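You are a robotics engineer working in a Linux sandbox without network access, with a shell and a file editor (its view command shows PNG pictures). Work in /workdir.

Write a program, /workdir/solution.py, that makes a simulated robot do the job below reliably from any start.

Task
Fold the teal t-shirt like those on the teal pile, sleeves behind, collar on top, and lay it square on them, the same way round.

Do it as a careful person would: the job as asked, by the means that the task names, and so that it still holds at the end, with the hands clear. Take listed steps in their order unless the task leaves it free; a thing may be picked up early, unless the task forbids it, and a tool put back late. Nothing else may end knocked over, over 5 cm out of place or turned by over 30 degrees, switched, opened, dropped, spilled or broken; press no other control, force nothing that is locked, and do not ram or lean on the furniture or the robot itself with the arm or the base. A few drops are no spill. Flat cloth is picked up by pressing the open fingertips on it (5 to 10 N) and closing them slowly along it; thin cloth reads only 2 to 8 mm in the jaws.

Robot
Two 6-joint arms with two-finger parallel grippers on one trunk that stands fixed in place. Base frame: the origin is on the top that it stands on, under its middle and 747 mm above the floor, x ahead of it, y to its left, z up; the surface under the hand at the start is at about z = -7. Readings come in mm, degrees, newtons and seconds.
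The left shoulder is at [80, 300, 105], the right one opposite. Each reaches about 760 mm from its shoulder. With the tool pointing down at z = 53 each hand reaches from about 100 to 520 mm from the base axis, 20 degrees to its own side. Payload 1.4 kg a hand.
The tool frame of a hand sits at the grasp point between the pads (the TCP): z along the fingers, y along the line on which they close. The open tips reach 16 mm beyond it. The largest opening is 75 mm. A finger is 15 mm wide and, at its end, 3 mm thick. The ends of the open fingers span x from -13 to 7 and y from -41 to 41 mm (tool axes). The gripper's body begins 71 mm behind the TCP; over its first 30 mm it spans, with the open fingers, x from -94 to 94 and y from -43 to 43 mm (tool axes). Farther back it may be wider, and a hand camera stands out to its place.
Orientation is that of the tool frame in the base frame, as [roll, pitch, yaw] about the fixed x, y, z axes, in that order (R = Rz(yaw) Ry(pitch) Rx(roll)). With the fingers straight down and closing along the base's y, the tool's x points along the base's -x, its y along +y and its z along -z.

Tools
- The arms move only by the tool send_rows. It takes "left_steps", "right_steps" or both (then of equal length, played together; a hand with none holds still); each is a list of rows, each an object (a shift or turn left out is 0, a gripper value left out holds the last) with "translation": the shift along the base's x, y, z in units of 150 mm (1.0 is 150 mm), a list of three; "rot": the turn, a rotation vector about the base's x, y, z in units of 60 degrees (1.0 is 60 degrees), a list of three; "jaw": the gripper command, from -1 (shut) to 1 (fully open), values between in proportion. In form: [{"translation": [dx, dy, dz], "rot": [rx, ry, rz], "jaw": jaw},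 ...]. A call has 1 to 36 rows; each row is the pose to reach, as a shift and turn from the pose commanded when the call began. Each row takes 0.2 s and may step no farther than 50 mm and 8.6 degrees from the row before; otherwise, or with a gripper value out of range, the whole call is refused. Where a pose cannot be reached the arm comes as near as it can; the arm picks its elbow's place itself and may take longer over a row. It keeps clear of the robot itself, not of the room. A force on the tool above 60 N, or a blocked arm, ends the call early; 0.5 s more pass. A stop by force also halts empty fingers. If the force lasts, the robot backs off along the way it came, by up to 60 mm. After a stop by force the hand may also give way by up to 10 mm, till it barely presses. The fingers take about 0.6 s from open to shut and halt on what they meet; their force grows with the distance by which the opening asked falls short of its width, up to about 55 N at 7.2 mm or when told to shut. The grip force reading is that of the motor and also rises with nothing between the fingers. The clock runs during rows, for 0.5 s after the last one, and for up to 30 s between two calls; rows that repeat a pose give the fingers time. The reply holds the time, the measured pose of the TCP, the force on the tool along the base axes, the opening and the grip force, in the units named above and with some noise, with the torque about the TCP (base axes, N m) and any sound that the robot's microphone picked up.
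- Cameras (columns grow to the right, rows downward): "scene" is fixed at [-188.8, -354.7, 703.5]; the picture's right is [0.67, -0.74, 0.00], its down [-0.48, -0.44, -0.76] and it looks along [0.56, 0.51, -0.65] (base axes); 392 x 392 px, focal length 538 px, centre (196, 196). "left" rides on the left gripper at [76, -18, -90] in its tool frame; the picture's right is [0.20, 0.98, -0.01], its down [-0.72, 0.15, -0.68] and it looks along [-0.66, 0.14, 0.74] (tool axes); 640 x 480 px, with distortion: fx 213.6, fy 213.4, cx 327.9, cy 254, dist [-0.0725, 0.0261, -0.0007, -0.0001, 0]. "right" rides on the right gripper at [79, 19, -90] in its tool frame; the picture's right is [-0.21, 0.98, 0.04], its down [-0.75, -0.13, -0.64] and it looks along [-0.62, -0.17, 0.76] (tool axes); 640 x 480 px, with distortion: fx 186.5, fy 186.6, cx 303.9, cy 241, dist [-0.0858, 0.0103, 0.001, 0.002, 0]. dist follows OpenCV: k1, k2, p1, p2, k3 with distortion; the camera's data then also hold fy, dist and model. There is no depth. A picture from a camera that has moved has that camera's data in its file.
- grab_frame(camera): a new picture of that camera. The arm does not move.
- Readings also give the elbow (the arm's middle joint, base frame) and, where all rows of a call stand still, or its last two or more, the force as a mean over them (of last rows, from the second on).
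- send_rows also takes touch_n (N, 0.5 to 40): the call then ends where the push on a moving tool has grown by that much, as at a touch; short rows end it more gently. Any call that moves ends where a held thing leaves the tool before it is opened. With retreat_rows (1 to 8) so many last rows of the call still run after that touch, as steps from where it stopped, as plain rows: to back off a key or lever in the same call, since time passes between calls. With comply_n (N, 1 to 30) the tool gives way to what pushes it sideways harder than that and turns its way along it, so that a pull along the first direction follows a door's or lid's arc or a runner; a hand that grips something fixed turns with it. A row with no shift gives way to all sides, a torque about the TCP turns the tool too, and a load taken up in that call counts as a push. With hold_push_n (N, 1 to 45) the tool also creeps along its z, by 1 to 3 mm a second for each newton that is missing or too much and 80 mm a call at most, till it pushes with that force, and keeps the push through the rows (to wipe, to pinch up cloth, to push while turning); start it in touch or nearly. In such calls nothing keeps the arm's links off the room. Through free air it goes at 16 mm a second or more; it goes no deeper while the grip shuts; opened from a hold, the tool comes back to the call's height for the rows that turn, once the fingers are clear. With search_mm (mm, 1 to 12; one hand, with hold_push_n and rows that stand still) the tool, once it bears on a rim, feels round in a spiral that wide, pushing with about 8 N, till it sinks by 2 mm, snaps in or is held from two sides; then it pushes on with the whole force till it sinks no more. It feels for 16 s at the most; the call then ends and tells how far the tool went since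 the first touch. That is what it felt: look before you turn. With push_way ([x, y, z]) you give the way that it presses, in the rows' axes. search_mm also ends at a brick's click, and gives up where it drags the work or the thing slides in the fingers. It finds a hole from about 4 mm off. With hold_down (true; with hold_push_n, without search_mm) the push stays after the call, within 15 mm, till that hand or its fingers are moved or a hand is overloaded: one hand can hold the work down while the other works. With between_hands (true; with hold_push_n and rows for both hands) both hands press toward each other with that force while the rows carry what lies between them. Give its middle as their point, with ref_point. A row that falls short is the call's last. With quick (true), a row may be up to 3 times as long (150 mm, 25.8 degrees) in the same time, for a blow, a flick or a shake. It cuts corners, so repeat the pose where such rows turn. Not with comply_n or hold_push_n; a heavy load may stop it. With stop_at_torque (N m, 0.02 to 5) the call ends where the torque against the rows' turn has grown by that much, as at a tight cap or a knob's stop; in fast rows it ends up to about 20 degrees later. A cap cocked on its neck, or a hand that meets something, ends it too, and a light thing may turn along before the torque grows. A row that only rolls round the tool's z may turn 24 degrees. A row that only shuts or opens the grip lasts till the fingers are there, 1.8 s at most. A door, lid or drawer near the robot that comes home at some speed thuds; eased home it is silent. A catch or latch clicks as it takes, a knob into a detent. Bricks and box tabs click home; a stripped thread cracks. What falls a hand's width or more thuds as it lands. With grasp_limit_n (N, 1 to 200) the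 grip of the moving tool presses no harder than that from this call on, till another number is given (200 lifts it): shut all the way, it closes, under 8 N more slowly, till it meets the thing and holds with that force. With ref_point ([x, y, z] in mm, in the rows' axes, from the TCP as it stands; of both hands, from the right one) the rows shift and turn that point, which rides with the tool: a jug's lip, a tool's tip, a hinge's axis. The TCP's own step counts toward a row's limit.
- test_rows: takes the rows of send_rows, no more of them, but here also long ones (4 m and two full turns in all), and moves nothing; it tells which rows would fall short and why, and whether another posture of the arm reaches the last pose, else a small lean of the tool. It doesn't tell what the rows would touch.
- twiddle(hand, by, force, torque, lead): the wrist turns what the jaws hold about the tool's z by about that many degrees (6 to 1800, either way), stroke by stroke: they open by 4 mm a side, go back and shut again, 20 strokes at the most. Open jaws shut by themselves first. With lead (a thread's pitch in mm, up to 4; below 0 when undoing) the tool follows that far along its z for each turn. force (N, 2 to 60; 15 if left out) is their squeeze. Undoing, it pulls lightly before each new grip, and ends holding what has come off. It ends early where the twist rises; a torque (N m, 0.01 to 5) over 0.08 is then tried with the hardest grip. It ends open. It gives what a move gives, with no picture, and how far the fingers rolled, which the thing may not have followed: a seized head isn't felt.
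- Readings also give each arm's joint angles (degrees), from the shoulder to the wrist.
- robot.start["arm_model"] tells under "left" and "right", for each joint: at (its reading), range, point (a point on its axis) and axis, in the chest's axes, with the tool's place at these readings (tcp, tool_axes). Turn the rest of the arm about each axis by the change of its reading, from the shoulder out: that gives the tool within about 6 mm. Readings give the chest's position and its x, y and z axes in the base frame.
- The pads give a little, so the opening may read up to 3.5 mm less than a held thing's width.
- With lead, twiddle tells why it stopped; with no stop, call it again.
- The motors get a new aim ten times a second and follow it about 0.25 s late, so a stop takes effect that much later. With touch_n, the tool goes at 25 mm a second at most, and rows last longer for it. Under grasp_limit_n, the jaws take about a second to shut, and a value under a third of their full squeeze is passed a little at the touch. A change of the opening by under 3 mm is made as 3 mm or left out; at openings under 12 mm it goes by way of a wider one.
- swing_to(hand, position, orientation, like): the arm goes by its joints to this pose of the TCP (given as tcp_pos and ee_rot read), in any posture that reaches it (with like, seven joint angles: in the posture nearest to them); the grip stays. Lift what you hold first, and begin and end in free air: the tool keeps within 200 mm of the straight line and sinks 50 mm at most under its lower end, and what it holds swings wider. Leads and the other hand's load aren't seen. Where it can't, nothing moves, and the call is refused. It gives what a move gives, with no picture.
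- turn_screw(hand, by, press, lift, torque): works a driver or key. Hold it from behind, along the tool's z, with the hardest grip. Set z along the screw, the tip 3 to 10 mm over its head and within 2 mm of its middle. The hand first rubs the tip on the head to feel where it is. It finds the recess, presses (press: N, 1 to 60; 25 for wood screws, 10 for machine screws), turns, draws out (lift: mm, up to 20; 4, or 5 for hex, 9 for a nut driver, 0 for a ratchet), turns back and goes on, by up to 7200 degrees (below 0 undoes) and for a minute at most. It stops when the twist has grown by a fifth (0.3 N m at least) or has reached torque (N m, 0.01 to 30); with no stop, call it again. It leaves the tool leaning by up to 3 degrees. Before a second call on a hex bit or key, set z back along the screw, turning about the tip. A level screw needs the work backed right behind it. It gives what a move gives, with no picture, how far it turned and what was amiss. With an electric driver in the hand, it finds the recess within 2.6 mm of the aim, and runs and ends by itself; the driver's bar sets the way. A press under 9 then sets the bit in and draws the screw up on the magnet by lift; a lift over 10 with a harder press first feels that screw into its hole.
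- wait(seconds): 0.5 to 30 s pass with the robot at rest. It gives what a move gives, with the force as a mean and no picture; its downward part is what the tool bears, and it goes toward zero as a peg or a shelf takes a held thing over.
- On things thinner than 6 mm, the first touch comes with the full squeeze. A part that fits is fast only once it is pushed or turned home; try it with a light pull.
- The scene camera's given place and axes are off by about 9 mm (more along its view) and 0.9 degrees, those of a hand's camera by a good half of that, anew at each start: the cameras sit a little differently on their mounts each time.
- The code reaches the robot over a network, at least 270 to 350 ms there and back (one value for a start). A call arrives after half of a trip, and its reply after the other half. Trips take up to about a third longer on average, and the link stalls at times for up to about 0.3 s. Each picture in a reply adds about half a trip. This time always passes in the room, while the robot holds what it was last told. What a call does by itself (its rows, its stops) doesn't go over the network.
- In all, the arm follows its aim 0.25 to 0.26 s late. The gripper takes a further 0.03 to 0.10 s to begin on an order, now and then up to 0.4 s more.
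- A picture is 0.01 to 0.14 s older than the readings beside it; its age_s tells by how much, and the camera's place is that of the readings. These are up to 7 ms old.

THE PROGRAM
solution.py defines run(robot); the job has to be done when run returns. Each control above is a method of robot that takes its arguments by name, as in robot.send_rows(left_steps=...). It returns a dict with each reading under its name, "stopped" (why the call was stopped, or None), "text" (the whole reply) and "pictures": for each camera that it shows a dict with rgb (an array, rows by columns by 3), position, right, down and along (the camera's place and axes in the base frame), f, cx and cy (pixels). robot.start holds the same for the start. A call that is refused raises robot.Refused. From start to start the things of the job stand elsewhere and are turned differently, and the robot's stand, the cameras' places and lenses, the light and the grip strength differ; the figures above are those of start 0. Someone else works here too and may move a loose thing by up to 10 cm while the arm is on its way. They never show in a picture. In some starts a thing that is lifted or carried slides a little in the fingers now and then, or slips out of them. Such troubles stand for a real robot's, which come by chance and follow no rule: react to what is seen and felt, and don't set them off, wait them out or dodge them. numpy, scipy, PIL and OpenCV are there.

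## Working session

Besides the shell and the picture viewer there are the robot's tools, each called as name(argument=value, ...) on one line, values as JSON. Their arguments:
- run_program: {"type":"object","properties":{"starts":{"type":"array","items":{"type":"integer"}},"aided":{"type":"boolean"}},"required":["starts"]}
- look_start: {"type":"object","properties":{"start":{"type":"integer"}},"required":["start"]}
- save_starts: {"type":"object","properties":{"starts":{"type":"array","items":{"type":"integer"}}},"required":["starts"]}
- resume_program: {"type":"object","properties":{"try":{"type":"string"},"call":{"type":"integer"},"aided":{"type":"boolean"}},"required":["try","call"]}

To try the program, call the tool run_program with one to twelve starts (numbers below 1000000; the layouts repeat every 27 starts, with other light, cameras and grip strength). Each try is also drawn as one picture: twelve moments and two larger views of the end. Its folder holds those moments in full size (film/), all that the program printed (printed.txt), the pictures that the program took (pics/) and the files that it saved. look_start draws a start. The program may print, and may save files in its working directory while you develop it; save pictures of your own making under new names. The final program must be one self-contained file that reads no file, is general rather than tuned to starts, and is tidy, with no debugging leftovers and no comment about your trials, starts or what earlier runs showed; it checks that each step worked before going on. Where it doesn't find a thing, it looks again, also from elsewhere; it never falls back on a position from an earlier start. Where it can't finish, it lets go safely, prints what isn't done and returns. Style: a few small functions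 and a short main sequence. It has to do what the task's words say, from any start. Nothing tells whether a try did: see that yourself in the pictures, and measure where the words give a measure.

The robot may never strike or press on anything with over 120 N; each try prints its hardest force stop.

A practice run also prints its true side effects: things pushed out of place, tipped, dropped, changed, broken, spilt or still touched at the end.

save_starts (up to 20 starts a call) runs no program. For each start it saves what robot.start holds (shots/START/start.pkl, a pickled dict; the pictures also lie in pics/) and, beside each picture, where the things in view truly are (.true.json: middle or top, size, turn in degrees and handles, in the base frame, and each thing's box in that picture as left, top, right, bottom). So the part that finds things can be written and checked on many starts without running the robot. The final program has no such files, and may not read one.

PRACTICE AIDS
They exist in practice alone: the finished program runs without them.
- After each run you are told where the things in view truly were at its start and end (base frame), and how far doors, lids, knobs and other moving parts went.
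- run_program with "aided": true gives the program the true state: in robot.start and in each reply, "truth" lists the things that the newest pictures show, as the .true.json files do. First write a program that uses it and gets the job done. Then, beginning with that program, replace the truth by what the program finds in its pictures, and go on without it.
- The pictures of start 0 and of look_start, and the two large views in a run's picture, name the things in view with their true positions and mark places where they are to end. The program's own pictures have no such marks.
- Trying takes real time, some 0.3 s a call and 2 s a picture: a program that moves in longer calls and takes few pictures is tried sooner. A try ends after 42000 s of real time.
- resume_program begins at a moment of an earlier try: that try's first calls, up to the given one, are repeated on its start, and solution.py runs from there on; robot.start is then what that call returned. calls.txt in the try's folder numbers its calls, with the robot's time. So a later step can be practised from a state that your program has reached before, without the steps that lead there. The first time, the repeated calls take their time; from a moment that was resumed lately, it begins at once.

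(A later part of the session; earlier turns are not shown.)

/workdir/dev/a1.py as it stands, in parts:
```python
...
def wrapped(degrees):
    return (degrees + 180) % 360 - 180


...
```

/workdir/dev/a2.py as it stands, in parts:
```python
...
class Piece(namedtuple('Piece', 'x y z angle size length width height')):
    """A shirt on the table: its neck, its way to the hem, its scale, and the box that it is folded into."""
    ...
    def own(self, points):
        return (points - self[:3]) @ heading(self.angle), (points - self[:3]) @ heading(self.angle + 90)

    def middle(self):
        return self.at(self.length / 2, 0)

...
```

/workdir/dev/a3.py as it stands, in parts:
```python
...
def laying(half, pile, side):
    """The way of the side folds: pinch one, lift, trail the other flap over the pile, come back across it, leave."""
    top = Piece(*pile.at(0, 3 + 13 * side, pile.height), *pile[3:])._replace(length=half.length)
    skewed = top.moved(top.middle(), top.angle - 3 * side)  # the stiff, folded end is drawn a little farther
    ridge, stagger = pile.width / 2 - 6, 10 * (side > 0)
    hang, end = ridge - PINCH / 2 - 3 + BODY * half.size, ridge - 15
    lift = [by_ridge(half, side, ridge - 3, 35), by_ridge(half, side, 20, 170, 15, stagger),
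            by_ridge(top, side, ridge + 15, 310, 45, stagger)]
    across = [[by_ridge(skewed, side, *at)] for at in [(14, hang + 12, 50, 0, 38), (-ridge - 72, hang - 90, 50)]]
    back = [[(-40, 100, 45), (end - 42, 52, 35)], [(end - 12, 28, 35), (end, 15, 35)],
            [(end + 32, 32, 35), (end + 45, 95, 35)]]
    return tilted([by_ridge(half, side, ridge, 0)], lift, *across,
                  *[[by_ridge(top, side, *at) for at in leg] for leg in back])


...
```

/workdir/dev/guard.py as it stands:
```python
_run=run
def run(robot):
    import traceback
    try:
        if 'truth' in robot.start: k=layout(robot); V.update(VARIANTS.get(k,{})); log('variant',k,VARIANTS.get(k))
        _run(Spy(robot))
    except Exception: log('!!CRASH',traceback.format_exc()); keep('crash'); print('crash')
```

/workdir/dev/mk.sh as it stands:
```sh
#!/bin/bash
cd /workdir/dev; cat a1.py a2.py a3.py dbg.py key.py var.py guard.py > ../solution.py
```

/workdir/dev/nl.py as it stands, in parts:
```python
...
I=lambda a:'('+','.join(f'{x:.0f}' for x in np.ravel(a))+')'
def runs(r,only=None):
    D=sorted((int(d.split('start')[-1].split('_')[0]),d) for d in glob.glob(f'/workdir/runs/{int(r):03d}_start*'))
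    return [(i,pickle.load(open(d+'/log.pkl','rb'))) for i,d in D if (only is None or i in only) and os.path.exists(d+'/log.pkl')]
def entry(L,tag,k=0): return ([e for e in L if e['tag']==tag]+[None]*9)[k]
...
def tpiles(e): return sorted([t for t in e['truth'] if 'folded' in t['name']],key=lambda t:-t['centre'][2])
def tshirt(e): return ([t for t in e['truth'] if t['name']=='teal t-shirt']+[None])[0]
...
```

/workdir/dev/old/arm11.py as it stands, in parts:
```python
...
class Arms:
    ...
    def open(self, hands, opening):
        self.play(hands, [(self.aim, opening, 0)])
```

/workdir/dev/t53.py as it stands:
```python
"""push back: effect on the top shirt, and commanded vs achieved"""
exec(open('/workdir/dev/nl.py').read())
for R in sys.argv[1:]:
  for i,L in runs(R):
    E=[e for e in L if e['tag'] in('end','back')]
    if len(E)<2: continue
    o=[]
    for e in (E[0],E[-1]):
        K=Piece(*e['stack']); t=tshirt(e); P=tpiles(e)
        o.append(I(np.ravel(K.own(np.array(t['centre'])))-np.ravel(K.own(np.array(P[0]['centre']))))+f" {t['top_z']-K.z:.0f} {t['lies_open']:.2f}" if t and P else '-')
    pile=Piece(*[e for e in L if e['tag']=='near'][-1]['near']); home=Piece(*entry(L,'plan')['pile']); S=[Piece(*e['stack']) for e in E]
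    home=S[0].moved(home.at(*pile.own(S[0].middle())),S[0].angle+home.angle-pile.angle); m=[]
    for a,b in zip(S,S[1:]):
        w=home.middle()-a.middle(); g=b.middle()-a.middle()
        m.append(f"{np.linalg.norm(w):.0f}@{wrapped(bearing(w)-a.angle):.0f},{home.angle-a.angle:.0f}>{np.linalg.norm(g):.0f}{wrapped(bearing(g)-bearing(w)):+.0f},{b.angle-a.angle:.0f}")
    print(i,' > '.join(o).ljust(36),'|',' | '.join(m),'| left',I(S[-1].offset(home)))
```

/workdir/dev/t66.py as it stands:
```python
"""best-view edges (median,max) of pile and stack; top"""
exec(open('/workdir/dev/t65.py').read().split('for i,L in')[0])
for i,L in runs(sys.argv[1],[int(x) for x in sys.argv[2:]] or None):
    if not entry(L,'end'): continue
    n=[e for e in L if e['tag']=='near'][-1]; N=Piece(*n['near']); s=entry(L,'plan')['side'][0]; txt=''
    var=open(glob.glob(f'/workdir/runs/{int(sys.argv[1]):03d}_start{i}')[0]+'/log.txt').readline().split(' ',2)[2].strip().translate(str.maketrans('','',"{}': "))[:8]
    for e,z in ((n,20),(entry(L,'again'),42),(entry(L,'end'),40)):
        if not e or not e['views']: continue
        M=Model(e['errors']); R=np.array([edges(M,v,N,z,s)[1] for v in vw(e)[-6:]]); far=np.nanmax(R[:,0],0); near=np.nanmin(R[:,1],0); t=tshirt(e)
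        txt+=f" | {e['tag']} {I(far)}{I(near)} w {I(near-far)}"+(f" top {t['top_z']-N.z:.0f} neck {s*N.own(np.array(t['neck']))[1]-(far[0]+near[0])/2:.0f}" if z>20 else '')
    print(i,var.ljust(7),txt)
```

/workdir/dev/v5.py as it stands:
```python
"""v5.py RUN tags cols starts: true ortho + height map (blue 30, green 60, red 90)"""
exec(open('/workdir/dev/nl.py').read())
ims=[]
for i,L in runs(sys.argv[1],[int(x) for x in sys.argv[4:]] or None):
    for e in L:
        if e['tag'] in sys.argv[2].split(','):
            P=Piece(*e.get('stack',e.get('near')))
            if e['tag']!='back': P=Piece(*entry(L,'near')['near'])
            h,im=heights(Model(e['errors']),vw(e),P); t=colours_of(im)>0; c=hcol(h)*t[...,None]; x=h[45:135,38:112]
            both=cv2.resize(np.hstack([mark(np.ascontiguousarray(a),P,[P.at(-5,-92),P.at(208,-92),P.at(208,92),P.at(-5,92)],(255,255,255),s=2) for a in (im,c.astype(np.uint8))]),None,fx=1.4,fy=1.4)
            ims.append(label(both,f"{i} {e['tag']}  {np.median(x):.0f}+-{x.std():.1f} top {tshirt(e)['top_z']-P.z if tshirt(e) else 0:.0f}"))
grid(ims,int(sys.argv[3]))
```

```bash
cd /workdir/dev && export OMP_NUM_THREADS=1 && cat nl.py && cat > t70.py <<'E'
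exec(open('/workdir/dev/nl.py').read())
for i,L in runs(sys.argv[1],[int(x) for x in sys.argv[2:]] or None):
    e=entry(L,'end')
    for t in e['truth']: print({k:v for k,v in t.items() if k!='box'})
    n=[e for e in L if e['tag']=='near'][-1]
    for t in n['truth']: print({k:v for k,v in t.items() if k!='box'})
    break
E
python t70.py 35 2000
```

```text
"""tools for the new log format"""
import sys,glob,pickle,os
exec(open('/workdir/dev/a1.py').read()+open('/workdir/dev/a2.py').read()+open('/workdir/dev/a3.py').read()+open('/workdir/dev/key.py').read())
np.set_printoptions(precision=1,suppress=True,linewidth=200)
I=lambda a:'('+','.join(f'{x:.0f}' for x in np.ravel(a))+')'
def runs(r,only=None):
    D=sorted((int(d.split('start')[-1].split('_')[0]),d) for d in glob.glob(f'/workdir/runs/{int(r):03d}_start*'))
    return [(i,pickle.load(open(d+'/log.pkl','rb'))) for i,d in D if (only is None or i in only) and os.path.exists(d+'/log.pkl')]
def entry(L,tag,k=0): return ([e for e in L if e['tag']==tag]+[None]*9)[k]
def vw(e): return [view_of(*v) for v in e['views'] if v[0]!='scene']
def ortho(model,view,piece,up,u=(-60,280),v=(-150,150),s=1.0):
    U,Vv=np.meshgrid(np.arange(u[1],u[0],-s),np.arange(v[1],v[0],-s),indexing='ij')
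    P=piece.at(U[...,None],Vv[...,None],up); (place,),(turn,)=cameras(model,[view])
    p=(P-place).reshape(-1,3)@turn@view.axes; px=cv2.projectPoints(p,np.zeros(3),np.zeros(3),*lens(view.picture))[0].reshape(*U.shape,2).astype(np.float32)
    px[(unit(p)[:,2]<.35).reshape(U.shape)]=-9
    return cv2.remap(view.picture['rgb'],px[...,0],px[...,1],cv2.INTER_LINEAR)
def mark(im,piece,pts,col,u=(-60,280),v=(-150,150),s=1.0,line=True):
    a,b=piece.own(np.array(pts,float)); q=np.c_[(v[1]-b)/s,(u[1]-a)/s].round().astype(np.int32)
    if line: cv2.polylines(im,[q],True,col,1)
    else: [cv2.circle(im,tuple(map(int,x)),3,col,-1) for x in q]
    return im
def label(im,t): im=np.ascontiguousarray(im); cv2.putText(im,str(t),(3,14),0,.5,(0,0,0),3); cv2.putText(im,str(t),(3,14),0,.5,(255,255,0),1); return im
def grid(ims,c,f='/workdir/dev/m.png'):
    ims=ims+[np.zeros_like(ims[0])]*(-len(ims)%c); cv2.imwrite(f,np.vstack([np.hstack(ims[k:k+c]) for k in range(0,len(ims),c)])[...,::-1])
def tpiles(e): return sorted([t for t in e['truth'] if 'folded' in t['name']],key=lambda t:-t['centre'][2])
def tshirt(e): return ([t for t in e['truth'] if t['name']=='teal t-shirt']+[None])[0]
def heights(M,W,P,box=dict(u=(-60,280),v=(-150,150),s=2.0),Z=np.arange(0,100,2.5)):
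    C=[];O=[]; G=lambda a,s:cv2.GaussianBlur(a,(0,0),s)
    for z in Z:
        ims=np.array([ortho(M,v,P,z,**box) for v in W]).astype(np.float32); g=np.log(ims[...,1]+ims[...,2]+20); ok=(ims[...,1]>1.25*ims[...,0]+5)|(ims[...,0]>95)
        ok=np.array([G(o.astype(np.float32),2)>.9 for o in ok]); d=np.array([G(x,.6)-G(x,3) for x in g]); d=np.array([x/np.sqrt(G(x*x,3)+1e-5) for x in d])*ok
        n=ok.sum(0); C.append(G(((d.sum(0)**2-(d*d).sum(0))/np.maximum(n*(n-1),2)).astype(np.float32),3.5)); O.append((ims*ok[...,None]).sum(0)/np.maximum(n,1)[...,None])
    C=np.array(C); S=np.zeros_like(C); k=np.arange(len(Z)); pen=np.minimum(.25*abs(k[:,None]-k),3).astype(np.float32)
    for ax in (1,2):
        for sg in (1,-1):
            A=np.moveaxis(C,ax,0)[::sg]; T=np.moveaxis(S,ax,0)[::sg]; acc=np.zeros_like(A[0])
            for j in range(len(A)): acc=A[j]+(acc[None]-pen[:,:,None]).max(1); acc-=acc.max(0); T[j]+=acc
    K=S.argmax(0); return Z[K],np.take_along_axis(np.array(O),K[None,...,None],0)[0].astype(np.uint8)
def hcol(h): return cv2.applyColorMap(np.clip((h-30)/60*255,0,255).astype(np.uint8),cv2.COLORMAP_JET)[...,::-1]
{'name': 'teal t-shirt', 'centre': [415.0, 179.0, 32.0], 'corners': [[351.0, 295.0, 35.0], [303.0, 100.0, 31.0], [475.0, 61.0, 42.0], [511.0, 256.0, 26.0]], 'top_z': 51.0, 'own_corners': [[387.0, 102.0, 25.0], [374.0, 125.0, 33.0], [469.0, 146.0, 30.0], [387.0, 164.0, 21.0]], 'lies_open': 0.27, 'neck': [378.0, 74.0, 32.0]}
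{'name': 'folded teal t-shirt', 'centre': [412.0, 173.0, 14.0], 'corners': [[367.0, 301.0, 6.0], [301.0, 108.0, 21.0], [481.0, 64.0, 6.0], [502.0, 269.0, 9.0]], 'top_z': 28.0}
{'name': 'folded teal t-shirt', 'centre': [417.0, 180.0, -1.0], 'corners': [[380.0, 309.0, 2.0], [305.0, 121.0, 6.0], [479.0, 71.0, 5.0], [513.0, 270.0, 1.0]], 'top_z': 9.0}
{'name': 'teal t-shirt', 'centre': [380.0, -129.0, -1.0], 'corners': [[262.0, 56.0, -3.0], [209.0, -28.0, 0.0], [429.0, -315.0, -6.0], [562.0, -171.0, 1.0]], 'top_z': 25.0, 'own_corners': [[429.0, -315.0, -6.0], [258.0, -83.0, -7.0], [249.0, 3.0, -7.0], [511.0, -262.0, -7.0]], 'lies_open': 0.53, 'neck': [299.0, -207.0, -1.0]}
{'name': 'folded teal t-shirt', 'centre': [412.0, 172.0, 20.0], 'corners': [[367.0, 299.0, 15.0], [304.0, 108.0, 28.0], [481.0, 65.0, 12.0], [501.0, 269.0, 19.0]], 'top_z': 33.0}
{'name': 'folded teal t-shirt', 'centre': [418.0, 180.0, 1.0], 'corners': [[380.0, 308.0, -6.0], [306.0, 121.0, 9.0], [480.0, 70.0, -8.0], [513.0, 270.0, 5.0]], 'top_z': 12.0}
```

```bash
cd /workdir/dev && export OMP_NUM_THREADS=1 && cat > t70.py <<'E'
"""truth only: neck vs own centre, neck vs pile centre, shirt centre vs pile centres, in the near frame"""
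exec(open('/workdir/dev/nl.py').read())
for r in sys.argv[1:]:
  R=[]
  for i,L in runs(r):
    e=entry(L,'end')
    if not e: continue
    n=[e for e in L if e['tag']=='near'][-1]; N=Piece(*n['near']); s=entry(L,'plan')['side'][0]
    t=tshirt(e); P=tpiles(e); o=lambda p:np.array(N.own(np.array(p)))*[1,s]
    S=Piece(*e['stack'])
    row=np.r_[o(t['neck'])-o(t['centre']),o(t['centre'])-o(P[0]['centre']),o(t['centre'])-o(P[-1]['centre']),o(P[0]['centre'])-o(N.middle()),o(S.middle())-o(N.middle()),s*wrapped(S.angle-N.angle)]
    R.append(row)
    if r==sys.argv[-1]: print(i,I(row))
  print(r,'mean',np.mean(R,0),'\n   sd',np.std(R,0))
E
python t70.py 29 32 35
```

```text
29 mean [-110.2   11.8    6.9   -2.3   -0.1    0.7   -2.7    3.6    1.    10.7    0.3] 
   sd [2.6 4.2 5.  6.6 5.4 4.6 3.7 5.4 4.9 3.9 2.3]
32 mean [-108.4    4.9    6.8   -3.2   -0.6    1.4   -2.6    5.1    3.1    8.9    1.3] 
   sd [2.6 4.8 3.2 3.3 3.1 3.1 3.7 5.3 2.1 5.1 1.4]
2000 (-110,16,6,-2,-1,2,-2,6,-3,16,-2)
2003 (-108,17,-2,9,-12,8,-9,-0,-6,9,-3)
2006 (-110,11,9,-2,1,2,-5,-0,-0,16,0)
2008 (-110,8,3,-4,-4,-0,1,17,-0,9,1)
2011 (-107,7,4,2,-5,6,-4,4,-3,19,0)
2014 (-108,-5,13,2,6,9,-6,4,8,6,0)
2015 (-112,7,11,-2,1,2,-6,3,1,7,0)
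2016 (-113,7,9,-1,-1,4,-5,8,2,11,1)
2017 (-112,4,6,8,2,2,-1,-6,0,7,0)
2021 (-114,12,11,-5,4,-0,-5,4,1,14,1)
2023 (-104,15,4,1,-5,3,-5,-4,-4,5,-0)
2024 (-107,4,10,-2,1,3,-9,12,4,12,1)
35 mean [-109.4    8.6    7.     0.3   -1.     3.4   -4.5    4.     0.1   10.9   -0. ] 
   sd [2.8 5.8 4.2 4.1 4.7 2.7 2.8 6.1 3.7 4.3 1.3]
```

```bash
cd /workdir/dev && python - <<'E'
s=open('a3.py').read()
for a,b in [("3 + 13 * side","3 + 6 * side"),("pile.width / 2 - 6, 10","pile.width / 2, 10"),("(14, hang + 12","(26, hang + 12"),("-ridge - 72","-ridge - 54"),("(-40, 100, 45)","(-34, 100, 45)")]:
    assert s.count(a)==1; s=s.replace(a,b)
open('a3.py','w').write(s)
E
./mk.sh && python -m py_compile ../solution.py && echo ok
```

```text
ok
```

run_program(starts=[2025,2026,2028,2029,2030,2031,2034,2035,2036,2041,2044,2049], aided=true)

```text
start 2025: the program ran to its end; ended at 284 s after 120 calls; force stops 0; side effects: none; picture: runs/036_start2025/film.png
truly, at the start (base frame, mm): teal t-shirt middle [320.0, -64.0, -5.0], its own corners (two of the hem, then the upper outer ends) [[555.0, -226.0, -6.0], [548.0, 107.0, -5.0], [201.0, 186.0, -5.0], [210.0, -318.0, -5.0]], the middle of its top edge [117.0, -68.0, -6.0], 100% lying open; folded teal t-shirt middle [379.0, 332.0, 22.0]; folded teal t-shirt middle [385.0, 326.0, 2.0]
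truly, at the end (base frame, mm): teal t-shirt middle [369.0, 330.0, 32.0], its own corners (two of the hem, then the upper outer ends) [[282.0, 333.0, 27.0], [259.0, 339.0, 26.0], [355.0, 272.0, 32.0], [337.0, 374.0, 21.0]], the middle of its top edge [254.0, 326.0, 34.0], 27% lying open; folded teal t-shirt middle [359.0, 335.0, 14.0]; folded teal t-shirt middle [366.0, 331.0, 0.0]

start 2026: the program ran to its end; ended at 313 s after 134 calls; force stops 0; side effects: none; picture: runs/036_start2026/film.png
truly, at the start (base frame, mm): teal t-shirt middle [304.0, -23.0, 1.0], its own corners (two of the hem, then the upper outer ends) [[544.0, -177.0, 1.0], [527.0, 156.0, 1.0], [177.0, 223.0, 1.0], [203.0, -280.0, 1.0]], the middle of its top edge [102.0, -33.0, 1.0], 100% lying open; folded teal t-shirt middle [391.0, 409.0, 29.0]; folded teal t-shirt middle [396.0, 403.0, 9.0]
truly, at the end (base frame, mm): teal t-shirt middle [400.0, 405.0, 39.0], its own corners (two of the hem, then the upper outer ends) [[332.0, 431.0, 30.0], [300.0, 432.0, 31.0], [370.0, 352.0, 39.0], [382.0, 453.0, 28.0]], the middle of its top edge [285.0, 426.0, 37.0], 28% lying open; folded teal t-shirt middle [390.0, 407.0, 21.0]; folded teal t-shirt middle [396.0, 403.0, 6.0]

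start 2028: the program ran to its end; ended at 329 s after 133 calls; force stops 0; side effects: none; picture: runs/036_start2028/film.png
truly, at the start (base frame, mm): teal t-shirt middle [359.0, 56.0, 1.0], its own corners (two of the hem, then the upper outer ends) [[618.0, -64.0, 1.0], [556.0, 263.0, 1.0], [200.0, 283.0, 2.0], [294.0, -213.0, 2.0]], the middle of its top edge [160.0, 18.0, 1.0], 100% lying open; folded teal t-shirt middle [419.0, 488.0, 29.0]; folded teal t-shirt middle [427.0, 486.0, 9.0]
truly, at the end (base frame, mm): teal t-shirt middle [447.0, 508.0, 39.0], its own corners (two of the hem, then the upper outer ends) [[371.0, 503.0, 30.0], [343.0, 490.0, 31.0], [438.0, 444.0, 40.0], [403.0, 537.0, 29.0]], the middle of its top edge [336.0, 484.0, 34.0], 26% lying open; folded teal t-shirt middle [438.0, 506.0, 20.0]; folded teal t-shirt middle [446.0, 503.0, 6.0]

start 2029: the program ran to its end; ended at 311 s after 133 calls; force stops 0; side effects: none; picture: runs/036_start2029/film.png
truly, at the start (base frame, mm): teal t-shirt middle [314.0, -7.0, -2.0], its own corners (two of the hem, then the upper outer ends) [[561.0, -150.0, -3.0], [528.0, 181.0, -2.0], [176.0, 232.0, -2.0], [225.0, -270.0, -2.0]], the middle of its top edge [112.0, -27.0, -3.0], 100% lying open; folded teal t-shirt middle [319.0, 423.0, 25.0]; folded teal t-shirt middle [325.0, 417.0, 5.0]
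truly, at the end (base frame, mm): teal t-shirt middle [340.0, 426.0, 36.0], its own corners (two of the hem, then the upper outer ends) [[267.0, 441.0, 26.0], [240.0, 440.0, 31.0], [318.0, 367.0, 38.0], [305.0, 465.0, 26.0]], the middle of its top edge [233.0, 436.0, 35.0], 27% lying open; folded teal t-shirt middle [333.0, 428.0, 17.0]; folded teal t-shirt middle [339.0, 424.0, 3.0]

start 2030: the program ran to its end; ended at 277 s after 121 calls; force stops 0; side effects: none; picture: runs/036_start2030/film.png
truly, at the start (base frame, mm): teal t-shirt middle [296.0, 12.0, 1.0], its own corners (two of the hem, then the upper outer ends) [[388.0, -260.0, 0.0], [364.0, 16.0, 14.0], [365.0, 281.0, -1.0], [59.0, -120.0, 0.0]], the middle of its top edge [142.0, 134.0, 0.0], 96% lying open; folded teal t-shirt middle [593.0, 213.0, 28.0]; folded teal t-shirt middle [593.0, 205.0, 8.0]
truly, at the end (base frame, mm): teal t-shirt middle [595.0, 203.0, 38.0], its own corners (two of the hem, then the upper outer ends) [[498.0, 253.0, 30.0], [525.0, 236.0, 29.0], [534.0, 169.0, 27.0], [600.0, 263.0, 35.0]], the middle of its top edge [519.0, 286.0, 37.0], 25% lying open; folded teal t-shirt middle [599.0, 212.0, 20.0]; folded teal t-shirt middle [602.0, 203.0, 5.0]

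start 2031: the program ran to its end; ended at 311 s after 133 calls; force stops 0; side effects: none; picture: runs/036_start2031/film.png
truly, at the start (base frame, mm): teal t-shirt middle [316.0, 39.0, -6.0], its own corners (two of the hem, then the upper outer ends) [[586.0, -54.0, -6.0], [490.0, 265.0, -6.0], [134.0, 248.0, -5.0], [279.0, -235.0, -5.0]], the middle of its top edge [122.0, -19.0, -6.0], 100% lying open; folded teal t-shirt middle [367.0, 472.0, 22.0]; folded teal t-shirt middle [374.0, 467.0, 2.0]
truly, at the end (base frame, mm): teal t-shirt middle [371.0, 468.0, 37.0], its own corners (two of the hem, then the upper outer ends) [[293.0, 521.0, 26.0], [315.0, 456.0, 33.0], [359.0, 407.0, 30.0], [330.0, 488.0, 22.0]], the middle of its top edge [267.0, 443.0, 36.0], 25% lying open; folded teal t-shirt middle [365.0, 464.0, 15.0]; folded teal t-shirt middle [373.0, 462.0, 0.0]

start 2034: the program ran to its end; ended at 289 s after 121 calls; force stops 0; side effects: none; picture: runs/036_start2034/film.png
truly, at the start (base frame, mm): teal t-shirt middle [392.0, -12.0, -2.0], its own corners (two of the hem, then the upper outer ends) [[638.0, -156.0, -2.0], [607.0, 175.0, -2.0], [254.0, 229.0, -1.0], [301.0, -273.0, -1.0]], the middle of its top edge [190.0, -30.0, -2.0], 100% lying open; folded teal t-shirt middle [357.0, 432.0, 26.0]; folded teal t-shirt middle [366.0, 433.0, 6.0]
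truly, at the end (base frame, mm): teal t-shirt middle [353.0, 437.0, 36.0], its own corners (two of the hem, then the upper outer ends) [[278.0, 389.0, 26.0], [278.0, 372.0, 30.0], [385.0, 384.0, 34.0], [295.0, 452.0, 26.0]], the middle of its top edge [275.0, 354.0, 44.0], 26% lying open; folded teal t-shirt middle [349.0, 432.0, 18.0]; folded teal t-shirt middle [358.0, 433.0, 3.0]

start 2035: the program ran to its end; ended at 346 s after 145 calls; force stops 0; side effects: none; picture: runs/036_start2035/film.png
truly, at the start (base frame, mm): teal t-shirt middle [323.0, -27.0, -1.0], its own corners (two of the hem, then the upper outer ends) [[576.0, -159.0, -1.0], [529.0, 171.0, -1.0], [174.0, 207.0, 0.0], [247.0, -292.0, -1.0]], the middle of its top edge [123.0, -56.0, -1.0], 100% lying open; folded teal t-shirt middle [394.0, 439.0, 27.0]; folded teal t-shirt middle [398.0, 432.0, 7.0]
truly, at the end (base frame, mm): teal t-shirt middle [398.0, 442.0, 37.0], its own corners (two of the hem, then the upper outer ends) [[310.0, 458.0, 31.0], [324.0, 460.0, 32.0], [370.0, 384.0, 37.0], [367.0, 483.0, 27.0]], the middle of its top edge [297.0, 464.0, 35.0], 26% lying open; folded teal t-shirt middle [399.0, 442.0, 19.0]; folded teal t-shirt middle [405.0, 437.0, 4.0]

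start 2036: the program ran to its end; ended at 283 s after 121 calls; force stops 0; side effects: none; picture: runs/036_start2036/film.png
truly, at the start (base frame, mm): teal t-shirt middle [323.0, -125.0, 1.0], its own corners (two of the hem, then the upper outer ends) [[561.0, -282.0, 0.0], [548.0, 51.0, 1.0], [200.0, 123.0, 1.0], [218.0, -381.0, 1.0]], the middle of its top edge [121.0, -132.0, 0.0], 100% lying open; folded teal t-shirt middle [418.0, 244.0, 28.0]
truly, at the end (base frame, mm): teal t-shirt middle [447.0, 242.0, 38.0], its own corners (two of the hem, then the upper outer ends) [[373.0, 222.0, 29.0], [333.0, 219.0, 32.0], [444.0, 177.0, 37.0], [411.0, 277.0, 28.0]], the middle of its top edge [340.0, 205.0, 37.0], 28% lying open; folded teal t-shirt middle [429.0, 240.0, 21.0]; folded teal t-shirt middle [438.0, 238.0, 6.0]

start 2041: the program ran to its end; ended at 228 s after 100 calls; force stops 0; side effects: none; picture: runs/036_start2041/film.png
truly, at the start (base frame, mm): teal t-shirt middle [482.0, -331.0, -4.0], its own corners (two of the hem, then the upper outer ends) [[746.0, -223.0, -5.0], [464.0, -47.0, -4.0], [208.0, -294.0, -3.0], [635.0, -562.0, -4.0]], the middle of its top edge [375.0, -503.0, -5.0], 100% lying open; folded teal t-shirt middle [253.0, 39.0, 23.0]; folded teal t-shirt middle [261.0, 41.0, 3.0]
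truly, at the end (base frame, mm): teal t-shirt middle [260.0, 53.0, 33.0], its own corners (two of the hem, then the upper outer ends) [[198.0, -16.0, 25.0], [191.0, -40.0, 31.0], [301.0, 4.0, 31.0], [229.0, 80.0, 22.0]], the middle of its top edge [199.0, -39.0, 36.0], 27% lying open; folded teal t-shirt middle [252.0, 39.0, 15.0]; folded teal t-shirt middle [260.0, 41.0, 1.0]

start 2044: the program ran to its end; ended at 280 s after 120 calls; force stops 0; side effects: none; picture: runs/036_start2044/film.png
truly, at the start (base frame, mm): teal t-shirt middle [327.0, -19.0, 0.0], its own corners (two of the hem, then the upper outer ends) [[558.0, -187.0, 0.0], [560.0, 146.0, 0.0], [214.0, 234.0, 1.0], [211.0, -270.0, 1.0]], the middle of its top edge [125.0, -18.0, 0.0], 100% lying open; folded teal t-shirt middle [375.0, 420.0, 28.0]; folded teal t-shirt middle [372.0, 412.0, 8.0]
truly, at the end (base frame, mm): teal t-shirt middle [359.0, 409.0, 39.0], its own corners (two of the hem, then the upper outer ends) [[281.0, 485.0, 31.0], [299.0, 471.0, 30.0], [297.0, 387.0, 28.0], [377.0, 462.0, 37.0]], the middle of its top edge [304.0, 506.0, 38.0], 27% lying open; folded teal t-shirt middle [370.0, 419.0, 20.0]; folded teal t-shirt middle [367.0, 414.0, 5.0]

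start 2049: the program ran to its end; ended at 310 s after 133 calls; force stops 0; side effects: none; picture: runs/036_start2049/film.png
truly, at the start (base frame, mm): teal t-shirt middle [320.0, -9.0, -6.0], its own corners (two of the hem, then the upper outer ends) [[550.0, -176.0, -7.0], [551.0, 156.0, -7.0], [241.0, 192.0, -4.0], [203.0, -259.0, -7.0]], the middle of its top edge [119.0, -6.0, -7.0], 100% lying open; folded teal t-shirt middle [406.0, 356.0, 21.0]; folded teal t-shirt middle [413.0, 352.0, 1.0]
truly, at the end (base frame, mm): teal t-shirt middle [437.0, 352.0, 31.0], its own corners (two of the hem, then the upper outer ends) [[354.0, 340.0, 22.0], [322.0, 339.0, 26.0], [432.0, 295.0, 30.0], [410.0, 405.0, 24.0]], the middle of its top edge [330.0, 324.0, 31.0], 26% lying open; folded teal t-shirt middle [423.0, 350.0, 13.0]; folded teal t-shirt middle [431.0, 347.0, -2.0]
```

```bash
cd /workdir/dev && export OMP_NUM_THREADS=1 && python t70.py 35 36 && python t66.py 36 && python t53.py 36; grep -h '!!' ../runs/036*/log.txt | cut -c1-200; cat ../runs/036*/printed.txt
```

```text
35 mean [-109.4    8.6    7.     0.3   -1.     3.4   -4.5    4.     0.1   10.9   -0. ] 
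   sd [2.8 5.8 4.2 4.1 4.7 2.7 2.8 6.1 3.7 4.3 1.3]
2025 (-114,5,11,-6,3,-1,0,9,4,2,1)
2026 (-116,12,11,-2,5,2,-1,4,-1,6,-3)
2028 (-114,5,10,-2,3,3,-4,14,3,12,3)
2029 (-114,5,7,-3,-0,1,2,13,-0,12,1)
2030 (-112,-3,2,12,-6,9,-7,3,-6,-2,-3)
2031 (-106,-8,7,3,-1,6,-2,-3,2,-3,0)
2034 (-113,0,8,0,0,5,-0,5,0,5,-2)
2035 (-106,9,-1,-1,-9,3,1,16,-3,15,1)
2036 (-113,5,16,-4,8,2,-12,4,6,5,2)
2041 (-110,2,16,1,10,6,-7,1,10,11,2)
2044 (-111,-3,3,14,-1,8,-2,-10,-5,-4,-1)
2049 (-113,-2,15,0,8,4,-4,8,7,3,5)
36 mean [-111.9    2.1    8.8    1.     1.6    4.1   -2.9    5.4    1.4    5.2    0.5] 
   sd [3.1 5.4 5.3 5.7 5.4 2.9 3.9 7.  4.7 6.1 2.2]
2025 None     | near (-84,-86)(88,93) w (172,179) | end (-92,-93)(96,98) w (188,191) top 56 neck 6
2026 None     | near (-84,-86)(90,98) w (174,184) | end (-90,-94)(96,100) w (186,194) top 58 neck 12
2028 None     | near (-84,-84)(90,100) w (173,185) | end (-84,-86)(98,100) w (182,185) top 59 neck 9
2029 None     | near (-82,-84)(88,100) w (170,183) | end (-84,-86)(98,100) w (182,187) top 59 neck 8
2030 None     | near (-98,-102)(82,82) w (180,185) | end (-86,-89)(90,98) w (176,187) top 58 neck 10
2031 None     | near (-86,-86)(88,94) w (174,180) | end (-74,-79)(92,96) w (167,176) top 65 neck -17
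2034 None     | near (-86,-88)(88,96) w (174,183) | end (-82,-84)(94,96) w (176,180) top 68 neck -0
2035 None     | near (-84,-86)(88,98) w (173,184) | end (-84,-88)(98,102) w (183,190) top 59 neck 17
2036 None     | near (-86,-88)(88,96) w (174,184) | end (-90,-94)(96,98) w (186,192) top 57 neck 3
2041 None     | again (-82,-84)(88,90) w (171,175) top 8 neck -398 | end (-86,-92)(96,102) w (183,194) top 58 neck -1
2044 None     | near (-100,-108)(86,88) w (185,196) | end (-88,-94)(94,100) w (183,194) top 63 neck -3
2049 None     | near (-84,-86)(88,96) w (173,181) | end (-82,-84)(96,96) w (178,180) top 54 neck -1
2025 (11,-6) 56 0.27 > (10,-6) 56 0.27    | 149@15,-88>158+7,-79 | left (20,8)
2026 (11,-2) 58 0.29 > (10,-1) 57 0.28    | 227@20,-85>244+10,-65 | 45@-22,-20>44+2,-15 | left (2,6)
2028 (10,-3) 59 0.27 > (9,-1) 62 0.26     | 333@-9,-58>315+1,-78 | 18@59,20>40-18,9 | left (23,11)
2029 (7,-3) 59 0.27 > (7,-2) 60 0.27      | 260@19,-91>274+7,-77 | 37@-12,-14>55+2,-9 | left (18,5)
2030 (1,-12) 58 0.27 > (3,-9) 66 0.25     | 252@60,7>256-1,13 | left (6,6)
2031 (7,3) 65 0.24 > (6,3) 65 0.25        | 295@17,-78>254+2,-84 | 43@88,6>46-1,7 | left (4,1)
2034 (8,1) 68 0.25 > (6,1) 68 0.26        | 261@25,-31>265+1,-33 | left (7,2)
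2035 (-1,-1) 59 0.26 > (-1,-0) 58 0.26    | 273@-2,-101>303+16,-72 | 85@-32,-29>91+16,-9 | 25@-118,-19>18+4,-13 | left (7,7)
2036 (16,-4) 57 0.28 > (17,-6) 58 0.28    | 103@-37,-68>115-5,-55 | left (15,12)
2044 (3,-14) 63 0.27 > (2,-15) 63 0.27    | 245@155,-7>244+3,6 | left (11,13)
2049 (15,-1) 54 0.26 > (14,-2) 54 0.26    | 176@3,-72>186+9,-64 | 31@-37,-9>51-1,-5 | left (19,4)
```

```bash
cd /workdir/dev && export OMP_NUM_THREADS=1 && timeout 560 python v5.py 36 end 3
```

```text
(no output)
```

View /workdir/dev/m.png

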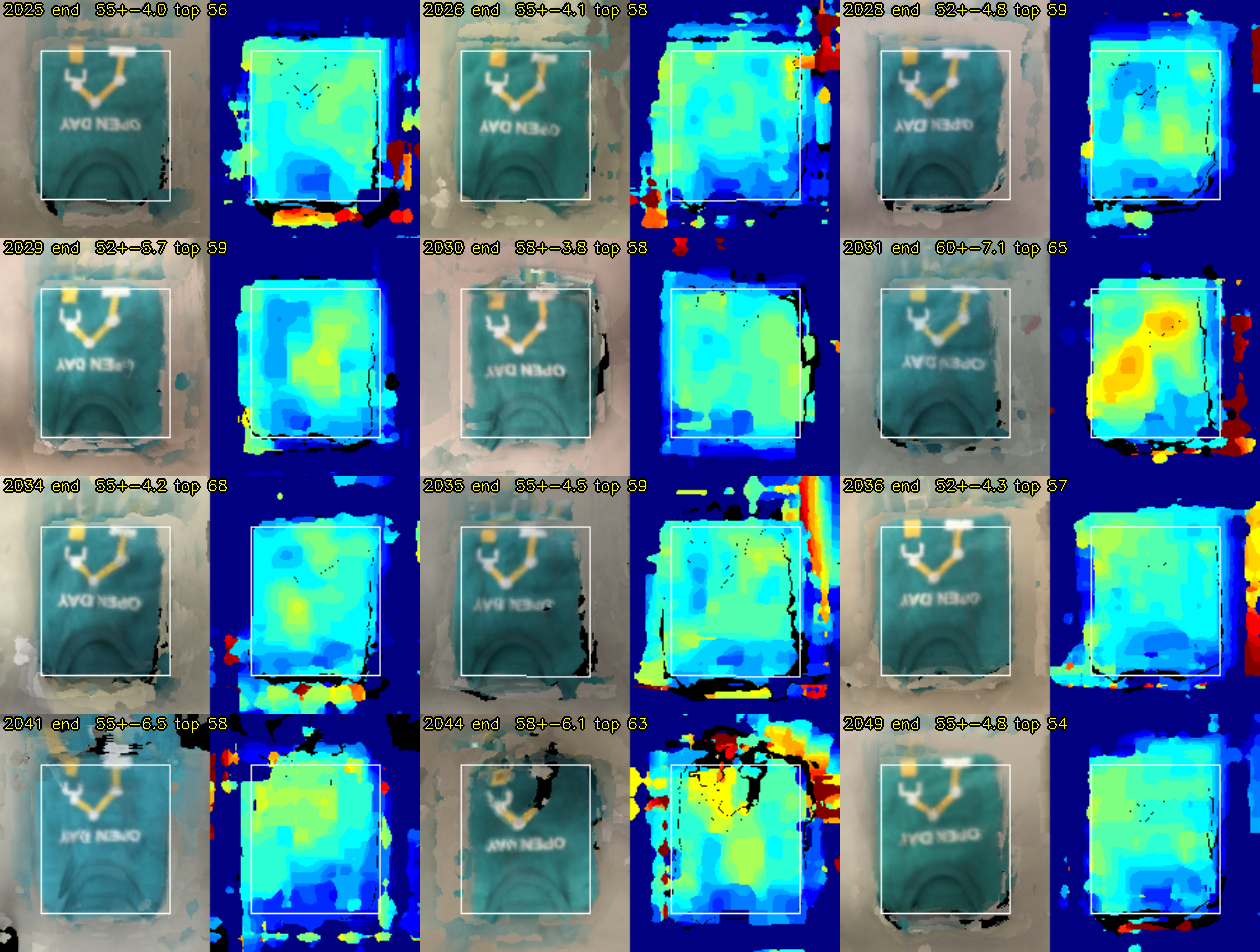

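```bash
cd /workdir/dev && export OMP_NUM_THREADS=1 && cat > t71.py <<'E'
"""truth corners: extents of new shirt minus extents of top / bottom pile shirt, in the near frame"""
exec(open('/workdir/dev/nl.py').read())
for r in sys.argv[1:]:
  R=[]
  for i,L in runs(r):
    e=entry(L,'end')
    if not e: continue
    n=[e for e in L if e['tag']=='near'][-1]; N=Piece(*n['near']); s=entry(L,'plan')['side'][0]
    t=tshirt(e); P=tpiles(e)
    def C(t):
        c=np.array(N.own(np.array(t['corners']))).T*[1,s]; c=c[np.argsort(c[:,0])]
        return np.r_[c[:2][np.argsort(c[:2,1])],c[2:][np.argsort(c[2:,1])]]
    R.append([C(t),C(P[0]),C(P[-1])])
    if r==sys.argv[-1]: print(i,*[I(c) for c in C(t)],'|',*[I(c) for c in C(P[0])])
  for k,nm in enumerate(['new','top','bottom']): print(r,nm,*[I(c) for c in np.median(R,0)[k]],'sd',*[I(c) for c in np.std(R,0)[k]])
E
python t71.py 35 36
```

```text
35 new (5,-76) (-0,88) (209,-77) (206,88) sd (9,9) (8,8) (7,7) (6,8)
35 top (9,-85) (16,98) (213,-67) (217,72) sd (6,9) (4,9) (3,6) (3,5)
35 bottom (15,-84) (28,98) (218,-75) (228,63) sd (6,9) (7,8) (5,8) (6,8)
2025 (8,-75) (4,88) (218,-82) (214,90) | (15,-78) (23,106) (218,-62) (219,76)
2026 (3,-82) (12,97) (206,-97) (217,90) | (15,-85) (19,101) (219,-66) (218,72)
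2028 (15,-70) (10,104) (210,-65) (208,96) | (10,-74) (18,109) (213,-56) (219,78)
2029 (12,-71) (14,99) (215,-72) (213,96) | (20,-76) (23,108) (219,-56) (221,82)
2030 (-12,-65) (-18,94) (198,-75) (197,88) | (14,-95) (7,91) (214,-66) (211,74)
2031 (15,-91) (21,84) (217,-61) (199,77) | (12,-90) (19,93) (216,-73) (220,64)
2034 (17,-75) (6,85) (210,-76) (212,85) | (16,-85) (20,100) (219,-64) (221,74)
2035 (2,-69) (-15,82) (208,-58) (200,98) | (20,-73) (21,112) (217,-54) (219,84)
2036 (11,-93) (-5,88) (212,-91) (204,88) | (0,-84) (12,100) (205,-65) (211,71)
2041 (-1,-72) (-6,79) (211,-86) (202,91) | (5,-87) (14,99) (211,-69) (216,69)
2044 (-4,-76) (-4,88) (196,-82) (210,75) | (26,-110) (8,75) (221,-74) (211,66)
2049 (18,-82) (0,88) (218,-71) (207,92) | (10,-79) (17,102) (214,-61) (219,75)
36 new (9,-75) (2,88) (211,-76) (208,90) sd (9,8) (11,7) (7,11) (6,7)
36 top (14,-84) (18,101) (217,-65) (219,74) sd (7,10) (5,9) (4,6) (4,6)
36 bottom (14,-81) (30,100) (222,-73) (230,65) sd (12,16) (8,9) (6,8) (7,8)
```

```bash
cd /workdir && cp dev/a3.py dev/old/a3_036.py && cat dev/a1.py dev/a2.py dev/a3.py > solution.py && python -m py_compile solution.py && awk 'length>120{print FILENAME": "FNR": "length}' solution.py; python - <<'E'
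import ast,collections
src=open('/workdir/solution.py').read(); t=ast.parse(src)
used=collections.Counter(n.id for n in ast.walk(t) if isinstance(n,ast.Name) and isinstance(n.ctx,ast.Load))+collections.Counter(n.attr for n in ast.walk(t) if isinstance(n,ast.Attribute) and isinstance(n.ctx,ast.Load))
defs=[n.name for n in ast.walk(t) if isinstance(n,(ast.FunctionDef,ast.ClassDef))]+[n.id for n in ast.walk(t) if isinstance(n,ast.Name) and isinstance(n.ctx,ast.Store)]+[(a.asname or a.name) for n in ast.walk(t) if isinstance(n,(ast.Import,ast.ImportFrom)) for a in n.names]
print('unused',{d for d in defs if not used[d]})
for f in ast.walk(t):
    if isinstance(f,ast.FunctionDef):
        ld={n.id for n in ast.walk(f) if isinstance(n,ast.Name) and isinstance(n.ctx,ast.Load)}
        st={n.id for n in ast.walk(f) if isinstance(n,ast.Name) and isinstance(n.ctx,ast.Store)}|{a.arg for a in f.args.args}
        if st-ld-{'_','self'}: print(f.name,st-ld)
import re; print(re.findall(r'truth|open\(|pickle|start \d',src))
E
rm -rf __pycache__; python -c "
import random; random.seed(1); L=list(range(27)); random.shuffle(L); print([(27*random.randrange(100,37000)+l) for l in L]); print(L)"
```

```text
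unused {'__init__', 'run', '_'}
[]
[42197, 47734, 960725, 18991, 677236, 385966, 749606, 54107, 936325, 394969, 777528, 880028, 980980, 415125, 614392, 411231, 389832, 815952, 515477, 40730, 739113, 987312, 179639, 331643, 527172, 216612, 591385]
[23, 25, 11, 10, 22, 1, 5, 26, 19, 13, 9, 17, 16, 0, 7, 21, 6, 12, 20, 14, 15, 3, 8, 2, 24, 18, 4]
```

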